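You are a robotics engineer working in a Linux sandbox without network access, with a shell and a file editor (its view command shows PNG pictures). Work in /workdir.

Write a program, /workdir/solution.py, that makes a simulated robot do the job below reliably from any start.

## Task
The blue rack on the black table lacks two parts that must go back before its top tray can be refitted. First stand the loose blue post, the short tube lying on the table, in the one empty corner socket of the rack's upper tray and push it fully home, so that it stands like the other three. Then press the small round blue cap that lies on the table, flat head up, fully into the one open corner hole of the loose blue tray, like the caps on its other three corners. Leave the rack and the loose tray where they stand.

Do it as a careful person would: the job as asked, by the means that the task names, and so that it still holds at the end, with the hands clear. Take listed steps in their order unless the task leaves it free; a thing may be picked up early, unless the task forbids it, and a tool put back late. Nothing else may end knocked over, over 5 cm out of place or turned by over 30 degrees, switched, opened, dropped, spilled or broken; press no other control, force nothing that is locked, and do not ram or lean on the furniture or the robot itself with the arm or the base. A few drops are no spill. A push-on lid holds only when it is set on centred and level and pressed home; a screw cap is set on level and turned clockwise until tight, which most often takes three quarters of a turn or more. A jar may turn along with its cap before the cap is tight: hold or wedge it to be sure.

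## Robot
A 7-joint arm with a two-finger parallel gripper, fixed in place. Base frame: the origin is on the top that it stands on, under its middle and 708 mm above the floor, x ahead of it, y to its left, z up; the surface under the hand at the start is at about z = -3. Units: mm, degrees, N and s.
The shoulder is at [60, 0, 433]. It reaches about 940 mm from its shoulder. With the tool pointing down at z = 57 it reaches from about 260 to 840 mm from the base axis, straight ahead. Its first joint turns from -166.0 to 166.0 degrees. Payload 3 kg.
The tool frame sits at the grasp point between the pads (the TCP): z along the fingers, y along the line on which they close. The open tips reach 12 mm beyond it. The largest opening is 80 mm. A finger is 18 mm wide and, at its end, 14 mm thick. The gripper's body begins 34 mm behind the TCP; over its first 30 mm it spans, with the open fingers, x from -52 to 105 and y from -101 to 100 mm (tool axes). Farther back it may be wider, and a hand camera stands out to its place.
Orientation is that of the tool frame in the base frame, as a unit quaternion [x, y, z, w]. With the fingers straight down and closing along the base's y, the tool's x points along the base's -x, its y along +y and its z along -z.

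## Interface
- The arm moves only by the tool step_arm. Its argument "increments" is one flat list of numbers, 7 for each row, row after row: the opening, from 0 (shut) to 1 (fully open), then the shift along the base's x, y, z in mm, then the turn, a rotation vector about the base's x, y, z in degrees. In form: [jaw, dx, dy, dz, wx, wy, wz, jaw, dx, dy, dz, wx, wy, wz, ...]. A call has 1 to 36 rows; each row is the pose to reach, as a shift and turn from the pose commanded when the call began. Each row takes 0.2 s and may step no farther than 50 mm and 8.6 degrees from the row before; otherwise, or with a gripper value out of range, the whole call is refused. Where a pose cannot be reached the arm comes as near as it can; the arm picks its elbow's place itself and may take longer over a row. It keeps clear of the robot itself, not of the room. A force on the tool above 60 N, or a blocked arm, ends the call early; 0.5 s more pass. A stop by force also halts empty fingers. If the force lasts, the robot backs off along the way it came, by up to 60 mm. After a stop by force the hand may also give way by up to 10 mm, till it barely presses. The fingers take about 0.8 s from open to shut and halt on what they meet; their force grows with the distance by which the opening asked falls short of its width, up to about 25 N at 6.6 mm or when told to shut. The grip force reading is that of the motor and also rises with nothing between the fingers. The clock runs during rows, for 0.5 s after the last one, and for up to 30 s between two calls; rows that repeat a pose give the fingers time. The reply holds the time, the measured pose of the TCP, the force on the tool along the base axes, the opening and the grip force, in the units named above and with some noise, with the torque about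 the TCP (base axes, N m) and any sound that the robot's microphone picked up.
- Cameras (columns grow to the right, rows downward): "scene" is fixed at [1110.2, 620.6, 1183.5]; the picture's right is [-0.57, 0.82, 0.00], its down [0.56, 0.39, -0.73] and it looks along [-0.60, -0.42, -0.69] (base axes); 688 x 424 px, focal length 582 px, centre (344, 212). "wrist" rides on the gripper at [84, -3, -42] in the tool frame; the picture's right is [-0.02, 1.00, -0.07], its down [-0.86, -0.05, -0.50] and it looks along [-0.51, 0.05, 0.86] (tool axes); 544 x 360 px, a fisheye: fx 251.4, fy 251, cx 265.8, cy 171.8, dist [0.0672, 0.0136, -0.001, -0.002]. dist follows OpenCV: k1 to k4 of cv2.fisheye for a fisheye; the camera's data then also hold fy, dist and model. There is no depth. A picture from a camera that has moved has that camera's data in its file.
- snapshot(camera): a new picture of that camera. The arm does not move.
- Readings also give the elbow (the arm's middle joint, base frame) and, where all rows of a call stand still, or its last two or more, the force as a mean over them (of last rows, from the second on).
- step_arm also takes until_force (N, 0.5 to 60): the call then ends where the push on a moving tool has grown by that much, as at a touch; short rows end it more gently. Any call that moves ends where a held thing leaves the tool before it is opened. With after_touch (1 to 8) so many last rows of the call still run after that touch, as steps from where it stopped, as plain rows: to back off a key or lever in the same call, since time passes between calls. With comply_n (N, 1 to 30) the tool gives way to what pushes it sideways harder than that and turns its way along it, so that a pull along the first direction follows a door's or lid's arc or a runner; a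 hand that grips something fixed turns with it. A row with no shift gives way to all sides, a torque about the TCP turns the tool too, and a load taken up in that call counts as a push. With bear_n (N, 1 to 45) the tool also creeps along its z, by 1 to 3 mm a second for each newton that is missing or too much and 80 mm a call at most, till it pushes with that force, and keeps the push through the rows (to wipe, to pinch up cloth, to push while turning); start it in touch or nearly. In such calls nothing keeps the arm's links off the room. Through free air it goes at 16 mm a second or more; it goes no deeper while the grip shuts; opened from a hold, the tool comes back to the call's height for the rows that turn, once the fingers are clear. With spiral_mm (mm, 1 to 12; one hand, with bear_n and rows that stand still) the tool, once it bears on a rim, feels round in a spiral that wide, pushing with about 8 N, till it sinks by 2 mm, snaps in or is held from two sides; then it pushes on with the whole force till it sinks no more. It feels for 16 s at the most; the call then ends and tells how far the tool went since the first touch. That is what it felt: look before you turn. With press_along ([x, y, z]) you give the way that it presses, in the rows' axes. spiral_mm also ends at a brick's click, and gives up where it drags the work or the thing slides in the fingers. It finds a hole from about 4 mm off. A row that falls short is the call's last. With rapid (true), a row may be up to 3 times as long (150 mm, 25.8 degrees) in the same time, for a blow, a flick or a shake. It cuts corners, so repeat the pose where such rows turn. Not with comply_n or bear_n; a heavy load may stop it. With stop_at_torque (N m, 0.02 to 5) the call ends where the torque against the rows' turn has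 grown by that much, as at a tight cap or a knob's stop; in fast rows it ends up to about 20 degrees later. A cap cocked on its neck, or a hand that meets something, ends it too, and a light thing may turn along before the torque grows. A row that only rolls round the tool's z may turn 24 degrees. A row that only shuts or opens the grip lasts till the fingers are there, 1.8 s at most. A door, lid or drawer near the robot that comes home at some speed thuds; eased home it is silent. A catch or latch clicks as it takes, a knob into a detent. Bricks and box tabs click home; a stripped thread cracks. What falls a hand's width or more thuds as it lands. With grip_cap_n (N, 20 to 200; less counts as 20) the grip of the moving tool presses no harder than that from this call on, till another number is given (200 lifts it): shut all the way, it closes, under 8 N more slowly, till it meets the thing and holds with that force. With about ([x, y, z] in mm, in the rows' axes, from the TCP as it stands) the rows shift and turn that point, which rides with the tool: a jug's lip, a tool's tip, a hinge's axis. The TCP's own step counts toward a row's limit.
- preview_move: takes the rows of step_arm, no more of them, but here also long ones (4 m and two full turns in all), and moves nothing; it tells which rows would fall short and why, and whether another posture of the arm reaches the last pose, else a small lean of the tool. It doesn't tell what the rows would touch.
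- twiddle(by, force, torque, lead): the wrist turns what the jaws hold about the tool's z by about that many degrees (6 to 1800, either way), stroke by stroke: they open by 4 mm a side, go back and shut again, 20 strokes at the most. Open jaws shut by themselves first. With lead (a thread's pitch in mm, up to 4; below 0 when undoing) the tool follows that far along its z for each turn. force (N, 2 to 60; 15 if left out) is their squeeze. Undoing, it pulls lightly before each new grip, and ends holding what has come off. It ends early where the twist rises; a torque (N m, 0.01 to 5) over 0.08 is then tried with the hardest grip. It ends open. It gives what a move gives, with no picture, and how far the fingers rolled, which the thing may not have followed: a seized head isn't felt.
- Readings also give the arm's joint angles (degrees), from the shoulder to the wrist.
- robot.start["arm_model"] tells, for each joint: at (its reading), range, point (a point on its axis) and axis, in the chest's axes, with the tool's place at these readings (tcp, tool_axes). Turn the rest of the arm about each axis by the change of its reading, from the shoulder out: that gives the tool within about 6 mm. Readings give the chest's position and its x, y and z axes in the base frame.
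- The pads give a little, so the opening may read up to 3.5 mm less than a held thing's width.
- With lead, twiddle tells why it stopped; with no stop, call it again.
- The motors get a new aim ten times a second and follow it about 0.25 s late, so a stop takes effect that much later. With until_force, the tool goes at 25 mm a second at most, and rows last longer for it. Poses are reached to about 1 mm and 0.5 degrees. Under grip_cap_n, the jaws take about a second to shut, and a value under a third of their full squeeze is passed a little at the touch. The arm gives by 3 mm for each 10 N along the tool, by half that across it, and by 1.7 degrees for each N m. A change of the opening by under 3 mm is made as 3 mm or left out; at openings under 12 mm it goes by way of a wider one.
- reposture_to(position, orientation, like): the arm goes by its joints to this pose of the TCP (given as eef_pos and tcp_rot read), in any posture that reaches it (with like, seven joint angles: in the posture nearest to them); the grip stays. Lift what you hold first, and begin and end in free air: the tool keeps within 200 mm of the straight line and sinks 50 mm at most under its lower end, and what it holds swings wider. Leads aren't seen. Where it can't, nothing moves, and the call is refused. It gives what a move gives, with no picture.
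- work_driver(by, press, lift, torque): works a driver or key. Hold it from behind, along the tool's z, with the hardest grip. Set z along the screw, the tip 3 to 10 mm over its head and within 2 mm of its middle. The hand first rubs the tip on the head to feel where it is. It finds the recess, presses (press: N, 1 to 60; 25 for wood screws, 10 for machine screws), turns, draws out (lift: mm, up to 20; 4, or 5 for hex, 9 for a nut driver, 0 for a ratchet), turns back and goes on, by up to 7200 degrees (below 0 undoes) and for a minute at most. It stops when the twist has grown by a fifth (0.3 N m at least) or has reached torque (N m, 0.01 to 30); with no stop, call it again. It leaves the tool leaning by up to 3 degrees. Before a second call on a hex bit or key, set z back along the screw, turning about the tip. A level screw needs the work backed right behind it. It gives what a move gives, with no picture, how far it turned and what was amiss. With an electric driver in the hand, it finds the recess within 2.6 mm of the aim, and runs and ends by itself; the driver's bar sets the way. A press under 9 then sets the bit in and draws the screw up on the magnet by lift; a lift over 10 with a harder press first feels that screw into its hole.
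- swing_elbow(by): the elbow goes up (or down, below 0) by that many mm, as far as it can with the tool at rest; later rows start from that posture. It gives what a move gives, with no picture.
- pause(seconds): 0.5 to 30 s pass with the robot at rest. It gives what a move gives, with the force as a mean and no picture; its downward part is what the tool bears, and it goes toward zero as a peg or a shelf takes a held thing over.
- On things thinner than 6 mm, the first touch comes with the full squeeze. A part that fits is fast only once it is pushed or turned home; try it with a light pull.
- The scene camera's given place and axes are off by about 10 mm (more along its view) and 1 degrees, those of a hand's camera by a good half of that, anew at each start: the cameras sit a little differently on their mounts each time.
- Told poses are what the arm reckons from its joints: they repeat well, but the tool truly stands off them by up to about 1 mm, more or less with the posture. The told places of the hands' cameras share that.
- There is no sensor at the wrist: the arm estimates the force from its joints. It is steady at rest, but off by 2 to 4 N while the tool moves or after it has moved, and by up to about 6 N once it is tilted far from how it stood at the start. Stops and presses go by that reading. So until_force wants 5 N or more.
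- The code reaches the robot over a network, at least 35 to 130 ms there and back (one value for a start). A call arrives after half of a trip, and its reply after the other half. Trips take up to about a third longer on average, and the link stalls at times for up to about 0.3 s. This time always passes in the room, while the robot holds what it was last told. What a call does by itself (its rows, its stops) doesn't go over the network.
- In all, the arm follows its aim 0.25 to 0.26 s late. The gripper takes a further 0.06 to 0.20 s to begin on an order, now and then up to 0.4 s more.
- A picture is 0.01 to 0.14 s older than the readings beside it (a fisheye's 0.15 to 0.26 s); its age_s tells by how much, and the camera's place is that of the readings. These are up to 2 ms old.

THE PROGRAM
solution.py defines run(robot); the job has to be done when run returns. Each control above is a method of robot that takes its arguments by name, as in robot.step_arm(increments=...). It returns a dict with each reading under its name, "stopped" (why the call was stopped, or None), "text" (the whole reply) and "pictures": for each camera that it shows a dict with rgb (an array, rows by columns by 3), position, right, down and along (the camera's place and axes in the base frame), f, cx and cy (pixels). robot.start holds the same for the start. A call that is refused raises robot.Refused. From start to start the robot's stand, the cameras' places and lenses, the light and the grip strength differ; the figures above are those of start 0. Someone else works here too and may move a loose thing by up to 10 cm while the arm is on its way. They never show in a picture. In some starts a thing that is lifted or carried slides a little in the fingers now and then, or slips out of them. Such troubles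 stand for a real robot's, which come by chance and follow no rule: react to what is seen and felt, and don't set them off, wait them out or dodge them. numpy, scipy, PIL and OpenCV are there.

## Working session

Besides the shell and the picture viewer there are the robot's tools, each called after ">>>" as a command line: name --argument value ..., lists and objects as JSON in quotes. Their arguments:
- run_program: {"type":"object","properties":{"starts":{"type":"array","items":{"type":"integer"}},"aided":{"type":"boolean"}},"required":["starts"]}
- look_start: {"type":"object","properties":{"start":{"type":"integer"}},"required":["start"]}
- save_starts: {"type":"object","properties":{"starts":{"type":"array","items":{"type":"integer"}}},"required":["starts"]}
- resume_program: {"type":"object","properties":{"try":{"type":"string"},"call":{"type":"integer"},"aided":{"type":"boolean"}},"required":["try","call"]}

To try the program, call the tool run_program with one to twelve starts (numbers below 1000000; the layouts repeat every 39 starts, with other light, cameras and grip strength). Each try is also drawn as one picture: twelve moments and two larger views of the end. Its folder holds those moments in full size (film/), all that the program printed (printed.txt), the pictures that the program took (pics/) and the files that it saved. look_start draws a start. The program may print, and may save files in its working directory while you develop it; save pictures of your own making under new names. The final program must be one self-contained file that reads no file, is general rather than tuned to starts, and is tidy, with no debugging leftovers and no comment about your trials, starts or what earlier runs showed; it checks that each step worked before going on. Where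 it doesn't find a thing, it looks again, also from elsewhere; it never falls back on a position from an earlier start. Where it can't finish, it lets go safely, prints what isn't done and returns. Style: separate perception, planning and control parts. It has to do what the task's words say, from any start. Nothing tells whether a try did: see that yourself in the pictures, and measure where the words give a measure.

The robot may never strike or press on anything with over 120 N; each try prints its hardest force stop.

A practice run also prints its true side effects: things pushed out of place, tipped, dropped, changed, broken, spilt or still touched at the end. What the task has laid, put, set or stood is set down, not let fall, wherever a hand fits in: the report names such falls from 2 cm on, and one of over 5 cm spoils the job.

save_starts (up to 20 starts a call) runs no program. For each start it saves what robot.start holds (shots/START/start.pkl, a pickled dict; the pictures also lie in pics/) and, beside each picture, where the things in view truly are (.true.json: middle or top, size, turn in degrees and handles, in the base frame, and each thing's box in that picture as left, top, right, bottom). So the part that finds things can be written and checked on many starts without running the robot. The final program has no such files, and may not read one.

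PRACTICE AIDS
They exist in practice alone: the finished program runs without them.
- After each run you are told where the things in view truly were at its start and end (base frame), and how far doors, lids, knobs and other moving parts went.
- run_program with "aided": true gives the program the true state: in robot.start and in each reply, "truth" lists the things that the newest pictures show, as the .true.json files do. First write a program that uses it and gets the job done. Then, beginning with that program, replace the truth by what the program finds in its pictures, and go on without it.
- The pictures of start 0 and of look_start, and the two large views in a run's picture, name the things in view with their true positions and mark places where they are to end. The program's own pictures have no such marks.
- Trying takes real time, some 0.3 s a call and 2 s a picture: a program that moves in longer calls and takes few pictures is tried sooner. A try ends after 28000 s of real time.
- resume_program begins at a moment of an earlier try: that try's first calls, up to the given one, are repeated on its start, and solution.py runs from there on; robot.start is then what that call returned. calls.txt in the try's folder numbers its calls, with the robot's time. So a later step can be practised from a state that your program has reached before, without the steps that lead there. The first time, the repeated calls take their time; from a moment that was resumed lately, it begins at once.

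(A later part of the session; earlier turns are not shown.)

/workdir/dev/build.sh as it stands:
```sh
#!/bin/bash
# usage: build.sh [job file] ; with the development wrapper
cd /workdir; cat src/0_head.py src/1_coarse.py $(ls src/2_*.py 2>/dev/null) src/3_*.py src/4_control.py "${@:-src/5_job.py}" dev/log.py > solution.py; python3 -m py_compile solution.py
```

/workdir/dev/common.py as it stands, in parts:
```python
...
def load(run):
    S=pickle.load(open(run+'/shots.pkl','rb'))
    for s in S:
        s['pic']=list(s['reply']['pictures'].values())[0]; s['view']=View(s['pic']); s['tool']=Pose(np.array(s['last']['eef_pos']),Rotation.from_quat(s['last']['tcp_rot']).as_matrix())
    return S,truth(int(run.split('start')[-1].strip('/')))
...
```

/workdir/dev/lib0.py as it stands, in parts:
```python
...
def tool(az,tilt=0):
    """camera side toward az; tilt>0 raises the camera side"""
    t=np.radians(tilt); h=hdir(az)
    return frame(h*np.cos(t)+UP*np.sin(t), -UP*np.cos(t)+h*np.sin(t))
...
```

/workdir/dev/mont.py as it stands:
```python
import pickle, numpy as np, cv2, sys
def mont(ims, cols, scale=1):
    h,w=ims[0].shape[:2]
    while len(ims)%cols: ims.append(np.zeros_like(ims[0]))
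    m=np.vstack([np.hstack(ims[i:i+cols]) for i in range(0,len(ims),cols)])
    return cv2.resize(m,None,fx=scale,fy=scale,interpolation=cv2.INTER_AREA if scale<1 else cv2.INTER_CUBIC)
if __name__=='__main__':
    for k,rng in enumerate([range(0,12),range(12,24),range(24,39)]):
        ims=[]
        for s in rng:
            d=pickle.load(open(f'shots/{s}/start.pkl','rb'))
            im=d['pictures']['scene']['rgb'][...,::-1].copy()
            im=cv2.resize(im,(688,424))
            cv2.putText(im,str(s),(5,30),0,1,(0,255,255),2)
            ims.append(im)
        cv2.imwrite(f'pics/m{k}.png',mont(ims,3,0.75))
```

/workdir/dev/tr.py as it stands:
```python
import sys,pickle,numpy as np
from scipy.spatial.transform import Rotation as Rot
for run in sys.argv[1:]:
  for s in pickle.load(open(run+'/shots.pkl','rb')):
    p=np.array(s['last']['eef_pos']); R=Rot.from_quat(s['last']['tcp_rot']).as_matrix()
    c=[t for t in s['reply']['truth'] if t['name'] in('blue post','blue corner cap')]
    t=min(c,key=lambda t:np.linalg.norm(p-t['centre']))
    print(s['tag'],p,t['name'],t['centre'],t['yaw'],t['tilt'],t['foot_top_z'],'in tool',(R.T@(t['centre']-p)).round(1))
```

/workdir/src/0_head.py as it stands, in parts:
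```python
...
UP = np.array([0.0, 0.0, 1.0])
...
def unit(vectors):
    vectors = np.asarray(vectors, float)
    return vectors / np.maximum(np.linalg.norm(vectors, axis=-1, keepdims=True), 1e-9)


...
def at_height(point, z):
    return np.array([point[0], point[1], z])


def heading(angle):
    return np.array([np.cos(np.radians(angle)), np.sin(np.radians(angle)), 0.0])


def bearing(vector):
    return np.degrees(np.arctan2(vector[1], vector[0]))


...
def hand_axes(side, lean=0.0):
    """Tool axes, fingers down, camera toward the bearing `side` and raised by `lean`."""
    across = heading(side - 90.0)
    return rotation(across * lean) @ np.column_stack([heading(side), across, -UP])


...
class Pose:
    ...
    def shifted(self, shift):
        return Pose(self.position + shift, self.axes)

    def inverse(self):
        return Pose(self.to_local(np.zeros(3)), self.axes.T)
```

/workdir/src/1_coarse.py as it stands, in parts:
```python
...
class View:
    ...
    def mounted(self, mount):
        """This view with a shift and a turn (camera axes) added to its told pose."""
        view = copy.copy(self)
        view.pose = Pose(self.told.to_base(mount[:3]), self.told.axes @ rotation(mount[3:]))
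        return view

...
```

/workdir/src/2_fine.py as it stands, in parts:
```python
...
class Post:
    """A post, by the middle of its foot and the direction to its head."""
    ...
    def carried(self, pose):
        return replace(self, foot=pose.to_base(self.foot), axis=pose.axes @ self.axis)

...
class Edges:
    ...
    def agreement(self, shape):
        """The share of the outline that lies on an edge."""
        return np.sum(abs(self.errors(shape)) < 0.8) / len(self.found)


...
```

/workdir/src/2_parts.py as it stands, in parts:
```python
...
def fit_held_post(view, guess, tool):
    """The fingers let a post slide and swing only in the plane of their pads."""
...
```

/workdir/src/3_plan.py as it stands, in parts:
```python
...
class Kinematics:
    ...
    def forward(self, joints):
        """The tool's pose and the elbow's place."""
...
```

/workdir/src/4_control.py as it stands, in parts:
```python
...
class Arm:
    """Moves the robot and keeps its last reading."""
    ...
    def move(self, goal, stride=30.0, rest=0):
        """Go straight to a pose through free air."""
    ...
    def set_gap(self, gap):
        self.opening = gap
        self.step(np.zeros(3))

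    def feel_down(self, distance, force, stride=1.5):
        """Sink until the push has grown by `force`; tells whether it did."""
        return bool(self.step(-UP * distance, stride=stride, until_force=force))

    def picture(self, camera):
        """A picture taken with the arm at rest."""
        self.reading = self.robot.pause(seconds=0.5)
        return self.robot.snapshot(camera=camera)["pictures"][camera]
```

View /workdir/pics/v.png

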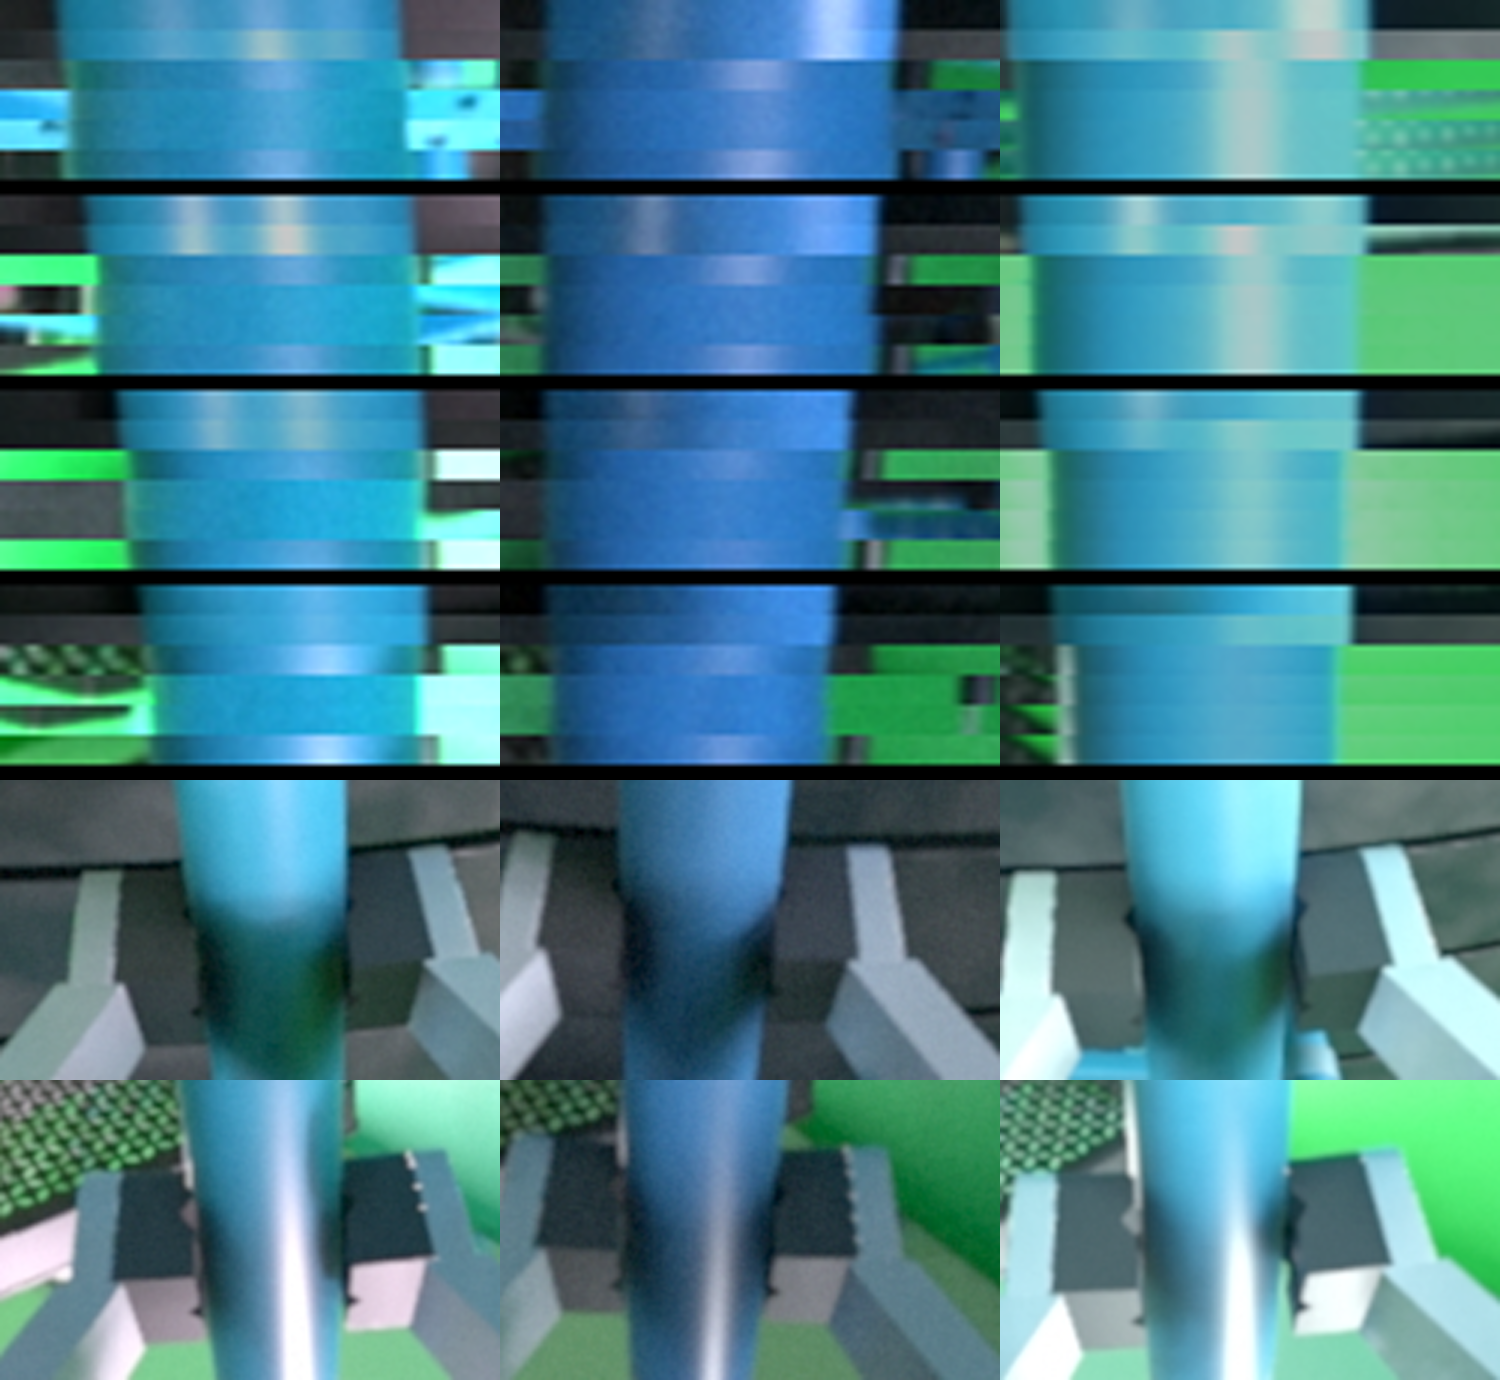

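```bash
cd /workdir && cat > dev/e6.py <<'EOF'
def run(robot):
    arm=Arm(robot); arm.opening=0
    def snap(tag): robot.tag=tag; arm.picture('wrist')
    def rep(p,like):
        arm.reading=robot.reposture_to(position=p.position.tolist(),orientation=Rotation.from_matrix(p.axes).as_quat().tolist(),like=list(map(float,like)))
    P=arm.pose; q=arm.joints; side=bearing(P.axes[:,0])
    snap('a_start'); robot.pause(seconds=20); snap('a_wait')
    Q=Pose(P.position+UP*150,hand_axes(side,15)); arm.move(Q); arm.move(P); snap('a_updown')
    rep(Q,q); rep(P,q); snap('a_rep_updown')
    arm.move(Q); arm.move(Pose(Q.position,hand_axes(side,-60))); snap('x_leaned'); robot.pause(seconds=5); arm.move(Q); arm.move(P); snap('a_lean')
    k=arm.kinematics; q1=np.array([52, 9, -42, 109, -12, 99, 78.]); q2=np.array([85, 74, -86, 113, -1, 72, 96.])
    for i in range(2):
        rep(k.forward(q1)[0],q1); snap(f'x_mid{i}'); rep(k.forward(q2)[0],q2); snap(f'x_side{i}'); rep(k.forward(q1)[0],q1); rep(P,q); snap(f'a_side{i}')
EOF
sed -i 's/robot.start\["arm_model"\]/robot.start["arm_model"]/' src/3_plan.py; python3 - <<'EOF'
import pickle
d=pickle.load(open('/workdir/runs/011_start28/start.pkl','rb')); print(d.keys())
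EOF
dev/build.sh dev/e6.py
```

```text
dict_keys(['stopped', 'text', 'time', 'eef_pos', 'tcp_rot', 'contact_force', 'mean force', 'torque', 'finger_gap', 'finger_force', 'joint angles', 'elbow', 'chest position', 'chest axes', 'pictures', 'arm_model'])
```

>>> resume_program --try "runs/010_start17" --call 51 --aided true

```text
start 17: the program ran to its end; ended at 142 s after 42 calls; force stops 0; side effects: blue post5 is still touched; picture: runs/012_start17/film.png
truly, at the start (base frame, mm): blue middle tray middle [605.0, -190.0, 199.0], turned -144.0 degrees; blue top tray middle [329.0, 373.0, 31.0], turned -135.0 degrees; blue post middle [438.0, -125.0, 283.0], turned -144.0 degrees; long black post middle [379.0, -217.0, 485.0], turned -132.0 degrees; black middle tray middle [438.0, -373.0, 309.0], turned -132.0 degrees; blue post middle [612.0, -369.0, 283.0], turned -144.0 degrees; short black post middle [379.0, -217.0, 168.0], turned -132.0 degrees; blue post middle [438.0, -125.0, 115.0], turned -144.0 degrees; blue post middle [772.0, -255.0, 283.0], turned -144.0 degrees; long black post middle [600.0, -414.0, 485.0], turned -132.0 degrees; blue post middle [597.0, -11.0, 115.0], turned -144.0 degrees; long black post middle [277.0, -332.0, 485.0], turned -132.0 degrees; short black post middle [600.0, -414.0, 168.0], turned -132.0 degrees; blue bottom tray middle [605.0, -190.0, 31.0], turned -144.0 degrees; blue post middle [612.0, -369.0, 115.0], turned -144.0 degrees; short black post middle [277.0, -332.0, 168.0], turned -132.0 degrees
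truly, at the end (base frame, mm): blue middle tray middle [605.0, -190.0, 199.0], turned -144.0 degrees; blue top tray middle [329.0, 373.0, 31.0], turned -135.0 degrees; blue post middle [423.0, 109.0, 77.0], turned -135.0 degrees; blue corner cap middle [533.0, 166.0, 1.0], turned -135.0 degrees; blue post middle [597.0, -11.0, 115.0], turned -144.0 degrees; blue corner cap middle [504.0, 335.0, 63.0], turned -135.0 degrees; blue post middle [438.0, -125.0, 283.0], turned -144.0 degrees; short black post middle [379.0, -217.0, 168.0], turned -132.0 degrees; blue bottom tray middle [605.0, -190.0, 31.0], turned -144.0 degrees; blue corner cap middle [154.0, 410.0, 63.0], turned -135.0 degrees
```

```bash
cd /workdir && python3 dev/tr.py runs/012_start17; cat > dev/t7.py <<'EOF'
exec(open('/workdir/dev/common.py').read())
S,T=load(sys.argv[1]); m=np.array([ 3.13,-0.67,-1.73,-0.08,0.14,0.09])
held=Post(np.array([77.7,-0.7,26.14]),unit([-55.36,0.55,-14.77]),9.76,62)
for s in S:
        v=s['view'].mounted(m); tool=s['tool']; p,e=fit_held_post(v,held.carried(tool),tool); h=p.carried(tool.inverse())
        if s['tag'][0]=='a': held=h
        at=lambda x: h.foot+h.axis*(x-h.foot[0])/h.axis[0]
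        print(s['tag'],h.foot,'z@78,0',at(78)[2].round(2),at(0)[2].round(2),h.axis*57.3,round(e.agreement(p),2),s['last']['finger_gap'],s['last']['finger_force'])
EOF
python3 dev/t7.py runs/012_start17; cut -c1-160 runs/012_start17/log.txt | grep -v pause
```

```text
a_start [439.2  91.2  90.7] blue post [425.0, 106.0, 86.0] -135.0 90 [76.0, 96.0] in tool [18.6  0.3  9.9]
a_wait [439.2  91.2  90.7] blue post [425.0, 106.0, 86.0] -135.0 90 [76.0, 96.0] in tool [18.6  0.3  9.9]
a_updown [439.3  91.2  90.9] blue post [425.0, 106.0, 83.0] -136.0 87 [70.0, 97.0] in tool [17.9  0.1 12.9]
a_rep_updown [439.3  91.   90.6] blue post [425.0, 106.0, 83.0] -135.0 87 [69.0, 97.0] in tool [18.   0.3 12.7]
x_leaned [438.7  90.5 240.2] blue post [441.0, 89.0, 218.0] -133.0 162 [155.0, 281.0] in tool [17.9  0.6 13.4]
a_lean [438.7  90.8  90. ] blue post [425.0, 106.0, 82.0] -136.0 87 [68.0, 96.0] in tool [17.7  0.8 13. ]
x_mid0 [518.1  37.6 433.8] blue post [503.0, 48.0, 420.0] -158.0 109 [387.0, 453.0] in tool [18.  -0.4 14.2]
x_side0 [597.4 -10.3 407.8] blue post [596.0, -20.0, 385.0] 180.0 176 [321.0, 449.0] in tool [19.6  0.2 15.2]
a_side0 [439.1  91.2  90.7] blue post [424.0, 107.0, 81.0] -136.0 86 [65.0, 97.0] in tool [18.5  0.3 15.1]
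x_mid1 [518.   37.2 434.1] blue post [501.0, 47.0, 416.0] -155.0 112 [380.0, 453.0] in tool [19.   0.7 18.8]
x_side1 [597.6 -10.5 407.9] blue post [596.0, -25.0, 384.0] -179.0 177 [320.0, 447.0] in tool [19.5  0.8 20.1]
a_side1 [439.3  91.3  90.7] blue post [423.0, 109.0, 77.0] -135.0 93 [62.0, 91.0] in tool [19.6  0.8 19.5]
a_start [78.13 -0.69 26.41] z@78,0 26.38 5.67 [-55.38   0.5  -14.7 ] 1.0 18.0 62.2
a_wait [78.09 -0.23 26.43] z@78,0 26.41 5.4 [-55.33   0.23 -14.9 ] 1.0 17.8 61.8
a_updown [78.52 -0.57 25.8 ] z@78,0 25.69 8.61 [-55.97   0.32 -12.26] 1.0 17.8 62.2
a_rep_updown [78.56 -0.41 25.61] z@78,0 25.49 8.45 [-55.98   0.25 -12.23] 1.0 17.8 62.2
x_leaned [73.97  0.8  13.54] z@78,0 14.54 -4.9 [-55.6    0.33 -13.86] 0.44 17.8 62.0
a_lean [78.53 -0.23 26.37] z@78,0 26.25 9.32 [-56.     0.26 -12.15] 1.0 17.7 62.3
x_mid0 [78.1  -0.44 27.78] z@78,0 27.75 10.48 [-55.94   0.17 -12.39] 0.68 17.7 62.3
x_side0 [79.81  0.89 33.1 ] z@78,0 32.8 19.99 [-56.54   0.29  -9.29] 0.6 17.7 61.9
a_side0 [80.24  0.04 27.05] z@78,0 26.59 10.86 [-56.17   0.05 -11.33] 1.0 17.7 62.0
x_mid1 [77.81 -0.42 37.68] z@78,0 37.73 14.32 [-54.88   0.13 -16.47] 0.68 17.6 61.5
x_side1 [79.41  0.   37.63] z@78,0 37.32 20.29 [-55.98   0.32 -12.22] 0.74 17.6 61.6
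a_side1 [78.73 -0.27 38.63] z@78,0 38.39 13.15 [-54.52   0.19 -17.64] 1.0 17.6 61.6
2 snap a_start
5 snap a_wait
6 step_ 86.5 [438.7, 91.3, 240.7] F [-0.6, 0.2, 0.5] g 17.8 q [8, -1, 2, 152, 20, 40, 39] {'d': [-0.1, 0.0, 150.0]} 
7 step_ 88.3 [439.4, 91.3, 90.6] F [-2.7, 2.5, 1.5] g 17.8 q [6, 26, 7, 146, 32, 18, 26] {'d': [0.4, -0.1, -150.0]} 
9 snap a_updown
10 repos 90.9 [439.4, 90.6, 241.2] F [-0.5, 0.3, 1.7] g 17.8 q [9, -1, 1, 152, 20, 40, 39] {'like': [5, 26, 8, 147, 33, 18, 26]} 
11 repos 92.5 [439.5, 91.0, 90.5] F [-1.3, -0.6, 2.5] g 17.8 q [6, 26, 7, 146, 34, 18, 25] {'like': [5, 26, 8, 147, 33, 18, 26]} 
13 snap a_rep_updown
14 step_ 95.3 [439.1, 91.4, 241.2] F [0.1, 1.1, 0.3] g 17.8 q [9, -2, 1, 152, 20, 40, 39] {'d': [-0.2, 0.2, 150.1]} 
15 step_ 98.9 [438.6, 90.5, 240.7] F [-1.7, 4.6, 0.5] g 17.8 q [-54, -57, 99, 165, -22, 9, 117] {'d': [0.0, -0.2, -0.5]} 
17 snap x_leaned
19 step_ 108.9 [439.5, 91.8, 241.4] F [-0.6, 0.7, -0.7] g 17.7 q [-29, -2, 40, 152, 21, 40, 39] {'d': [0.4, 0.7, 0.5]} 
20 step_ 110.7 [438.6, 90.8, 90.3] F [-0.3, 1.0, -0.5] g 17.7 q [-19, 29, 24, 148, 0, 14, 49] {'d': [-0.4, -0.6, -150.7]} 
22 snap a_lean
23 repos 114.7 [518.0, 37.7, 434.0] F [-0.9, 1.4, 2.1] g 17.7 q [49, 9, -39, 109, -13, 99, 78] {'like': [52, 9, -42, 109, -12, 99, 78]} 
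25 snap x_mid0
26 repos 118.5 [597.4, -10.1, 408.1] F [-0.9, 2.9, 0.0] g 17.7 q [85, 74, -86, 113, -1, 72, 96] {'like': [85, 74, -86, 113, -1, 72, 96]} 
28 snap x_side0
29 repos 122.5 [518.4, 37.3, 434.2] F [-0.9, 0.3, 2.4] g 17.7 q [50, 9, -40, 109, -12, 99, 78] {'like': [52, 9, -42, 109, -12, 99, 78]} 
30 repos 125.4 [438.9, 91.1, 90.6] F [-1.7, 1.6, 1.6] g 17.7 q [6, 26, 7, 146, 33, 18, 26] {'like': [5, 26, 8, 147, 33, 18, 26]} 
32 snap a_side0
33 repos 129.4 [518.0, 36.8, 434.5] F [-3.2, 0.5, 2.0] g 17.6 q [48, 8, -38, 109, -13, 99, 78] {'like': [52, 9, -42, 109, -12, 99, 78]} 
35 snap x_mid1
36 repos 133.8 [597.7, -10.2, 408.1] F [-1.8, 3.6, 0.8] g 17.6 q [85, 74, -86, 113, -1, 72, 96] {'like': [85, 74, -86, 113, -1, 72, 96]} 
38 snap x_side1
39 repos 137.7 [518.1, 37.3, 434.3] F [-2.6, 1.6, 1.0] g 17.6 q [51, 9, -41, 109, -12, 99, 78] {'like': [52, 9, -42, 109, -12, 99, 78]} 
40 repos 140.5 [439.2, 90.8, 90.9] F [0.7, 0.6, 1.7] g 17.6 q [6, 26, 7, 146, 33, 18, 26] {'like': [5, 26, 8, 147, 33, 18, 26]} 
42 snap a_side1
```

```bash
cd /workdir && cat > dev/e7.py <<'EOF'
def run(robot):
    arm=Arm(robot); arm.opening=44
    def snap(tag): robot.tag=tag; arm.picture('wrist')
    def rep(p,like):
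        arm.reading=robot.reposture_to(position=p.position.tolist(),orientation=Rotation.from_matrix(p.axes).as_quat().tolist(),like=list(map(float,like)))
    P0=arm.pose; side=bearing(P0.axes[:,0]); k=arm.kinematics; q1=np.array([52, 9, -42, 109, -12, 99, 78.]); q2=np.array([85, 74, -86, 113, -1, 72, 96.])
    for lean in (0,8,15):
        P=Pose(P0.position,hand_axes(side,lean)); arm.move(P); q=arm.joints
        arm.move(Pose(at_height(P.position,16),P.axes)); arm.feel_down(14,6,1.0); arm.set_gap(0); snap(f'a_shut{lean}')
        arm.move(P); arm.move(P.shifted(UP*150)); arm.move(P); snap('a_updown')
        for i in range(2):
            rep(k.forward(q1)[0],q1); rep(k.forward(q2)[0],q2); rep(k.forward(q1)[0],q1); rep(P,q); snap(f'a_side{i}')
        arm.move(Pose(at_height(P.position,30),P.axes)); arm.feel_down(30,6); arm.set_gap(44); arm.move(P)
EOF
dev/build.sh dev/e7.py
cat > dev/t7.py <<'EOF'
exec(open('/workdir/dev/common.py').read())
S,T=load(sys.argv[1]); m=np.array([ 3.13,-0.67,-1.73,-0.08,0.14,0.09])
for s in S:
        v=s['view'].mounted(m); tool=s['tool']
        if 'shut' in s['tag']:
            t=min([t for t in s['reply']['truth'] if t['name']=='blue post'],key=lambda t:np.linalg.norm(tool.position-t['centre'])); ax=heading(T['yaw']+90)
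            held=Post(t['centre']-63*ax,ax,9.76,62).carried(tool.inverse())
        p,e=fit_held_post(v,held.carried(tool),tool); h=p.carried(tool.inverse())
        if s['tag'][0]=='a': held=h
        at=lambda x: h.foot+h.axis*(x-h.foot[0])/h.axis[0]
        print(s['tag'],round(tool.position[2]-T['table'],1),h.foot,'z@78,0',at(78)[2].round(2),at(0)[2].round(2),h.axis*57.3,round(e.agreement(p),2),s['last']['finger_gap'],s['last']['finger_force'])
EOF
```

```text
(no output)
```

>>> resume_program --try "runs/010_start17" --call 40 --aided true

```text
start 17: the program ran to its end; ended at 188 s after 81 calls; force stops 0; side effects: none; picture: runs/013_start17/film.png
truly, at the start (base frame, mm): blue middle tray middle [605.0, -190.0, 199.0], turned -144.0 degrees; blue top tray middle [329.0, 373.0, 31.0], turned -135.0 degrees; blue post middle [438.0, -125.0, 283.0], turned -144.0 degrees; long black post middle [379.0, -217.0, 485.0], turned -132.0 degrees; black middle tray middle [438.0, -373.0, 309.0], turned -132.0 degrees; blue post middle [612.0, -369.0, 283.0], turned -144.0 degrees; short black post middle [379.0, -217.0, 168.0], turned -132.0 degrees; blue post middle [438.0, -125.0, 115.0], turned -144.0 degrees; blue post middle [772.0, -255.0, 283.0], turned -144.0 degrees; long black post middle [600.0, -414.0, 485.0], turned -132.0 degrees; blue post middle [597.0, -11.0, 115.0], turned -144.0 degrees; long black post middle [277.0, -332.0, 485.0], turned -132.0 degrees; short black post middle [600.0, -414.0, 168.0], turned -132.0 degrees; blue bottom tray middle [605.0, -190.0, 31.0], turned -144.0 degrees; blue post middle [612.0, -369.0, 115.0], turned -144.0 degrees; short black post middle [277.0, -332.0, 168.0],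 turned -132.0 degrees
truly, at the end (base frame, mm): blue middle tray middle [605.0, -190.0, 199.0], turned -144.0 degrees; blue top tray middle [329.0, 373.0, 31.0], turned -135.0 degrees; blue post middle [424.0, 106.0, 6.0], turned -135.0 degrees; blue corner cap middle [533.0, 166.0, 1.0], turned -135.0 degrees; blue post middle [597.0, -11.0, 115.0], turned -144.0 degrees; blue corner cap middle [504.0, 335.0, 63.0], turned -135.0 degrees; blue post middle [438.0, -125.0, 283.0], turned -144.0 degrees; short black post middle [379.0, -217.0, 168.0], turned -132.0 degrees; blue bottom tray middle [605.0, -190.0, 31.0], turned -144.0 degrees; blue corner cap middle [154.0, 410.0, 63.0], turned -135.0 degrees
```

```bash
cd /workdir && R=$(ls -d runs/* | tail -1); echo $R; python3 dev/t7.py $R; python3 dev/tr.py $R | awk '{print $1, $(NF-8), $(NF-7),$(NF-3), $(NF-2), $(NF-1), $NF}'
```

```text
runs/013_start17
a_shut0 12.3 [81.18 -0.72  1.9 ] z@78,0 1.87 1.2 [-57.3    0.45  -0.49] 0.96 17.8 62.0
a_updown 85.7 [81.2  -0.68  2.11] z@78,0 2.14 2.98 [-57.29   0.45   0.61] 1.0 17.8 62.7
a_side0 85.1 [81.46 -0.46  2.94] z@78,0 2.97 3.55 [-57.3    0.33   0.43] 1.0 17.8 61.7
a_side1 85.5 [81.62 -0.66  2.9 ] z@78,0 2.93 3.55 [-57.3    0.46   0.46] 1.0 17.8 61.9
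a_shut8 13.6 [79.28 -0.21 15.15] z@78,0 14.95 2.55 [-56.59   0.27  -8.99] 1.0 18.0 61.8
a_updown 84.2 [78.76  0.   19.3 ] z@78,0 19.17 6.04 [-56.5    0.06  -9.52] 1.0 18.0 62.3
a_side0 85.2 [77.98 -0.24 24.98] z@78,0 24.98 7.15 [-55.86   0.31 -12.77] 1.0 18.1 62.0
a_side1 84.9 [78.09 -0.19 24.97] z@78,0 24.95 6.74 [-55.8    0.29 -13.03] 1.0 18.0 61.9
a_shut15 14.2 [79.37  0.66 25.68] z@78,0 25.29 3.3 [-55.15  -0.58 -15.55] 1.0 18.1 62.2
a_updown 84.8 [79.98  0.56 25.59] z@78,0 25.04 3.57 [-55.24  -0.36 -15.21] 1.0 18.1 61.9
a_side0 85.1 [82.27 -0.43 13.5 ] z@78,0 12.94 2.78 [-56.82   0.2   -7.41] 1.0 17.8 61.8
a_side1 85.1 [83.74 -0.29  3.54] z@78,0 3.46 2.48 [-57.29   0.27  -0.72] 1.0 17.8 62.3
a_shut0 -135.0 90 tool [19. 0.7 2.2]
a_updown -135.0 90 tool [19.3 0.5 2.7]
a_side0 -136.0 90 tool [18.9 0.5 3.1]
a_side1 -135.0 90 tool [19.7 0.5 2.5]
a_shut8 -135.0 90 tool [17.8 0.1 6.1]
a_updown -136.0 92 tool [17.1 0.4 7.6]
a_side0 -137.0 96 tool [17.2 0.4 10.7]
a_side1 -137.0 96 tool [17.6 0.4 10.4]
a_shut15 -137.0 90 tool [19.3 -0.1 9.5]
a_updown -136.0 90 tool [20.6 0.6 9.4]
a_side0 -142.0 82 tool [20.7 0.4 5.6]
a_side1 -145.0 75 tool [21.4 0.3 2.7]
```

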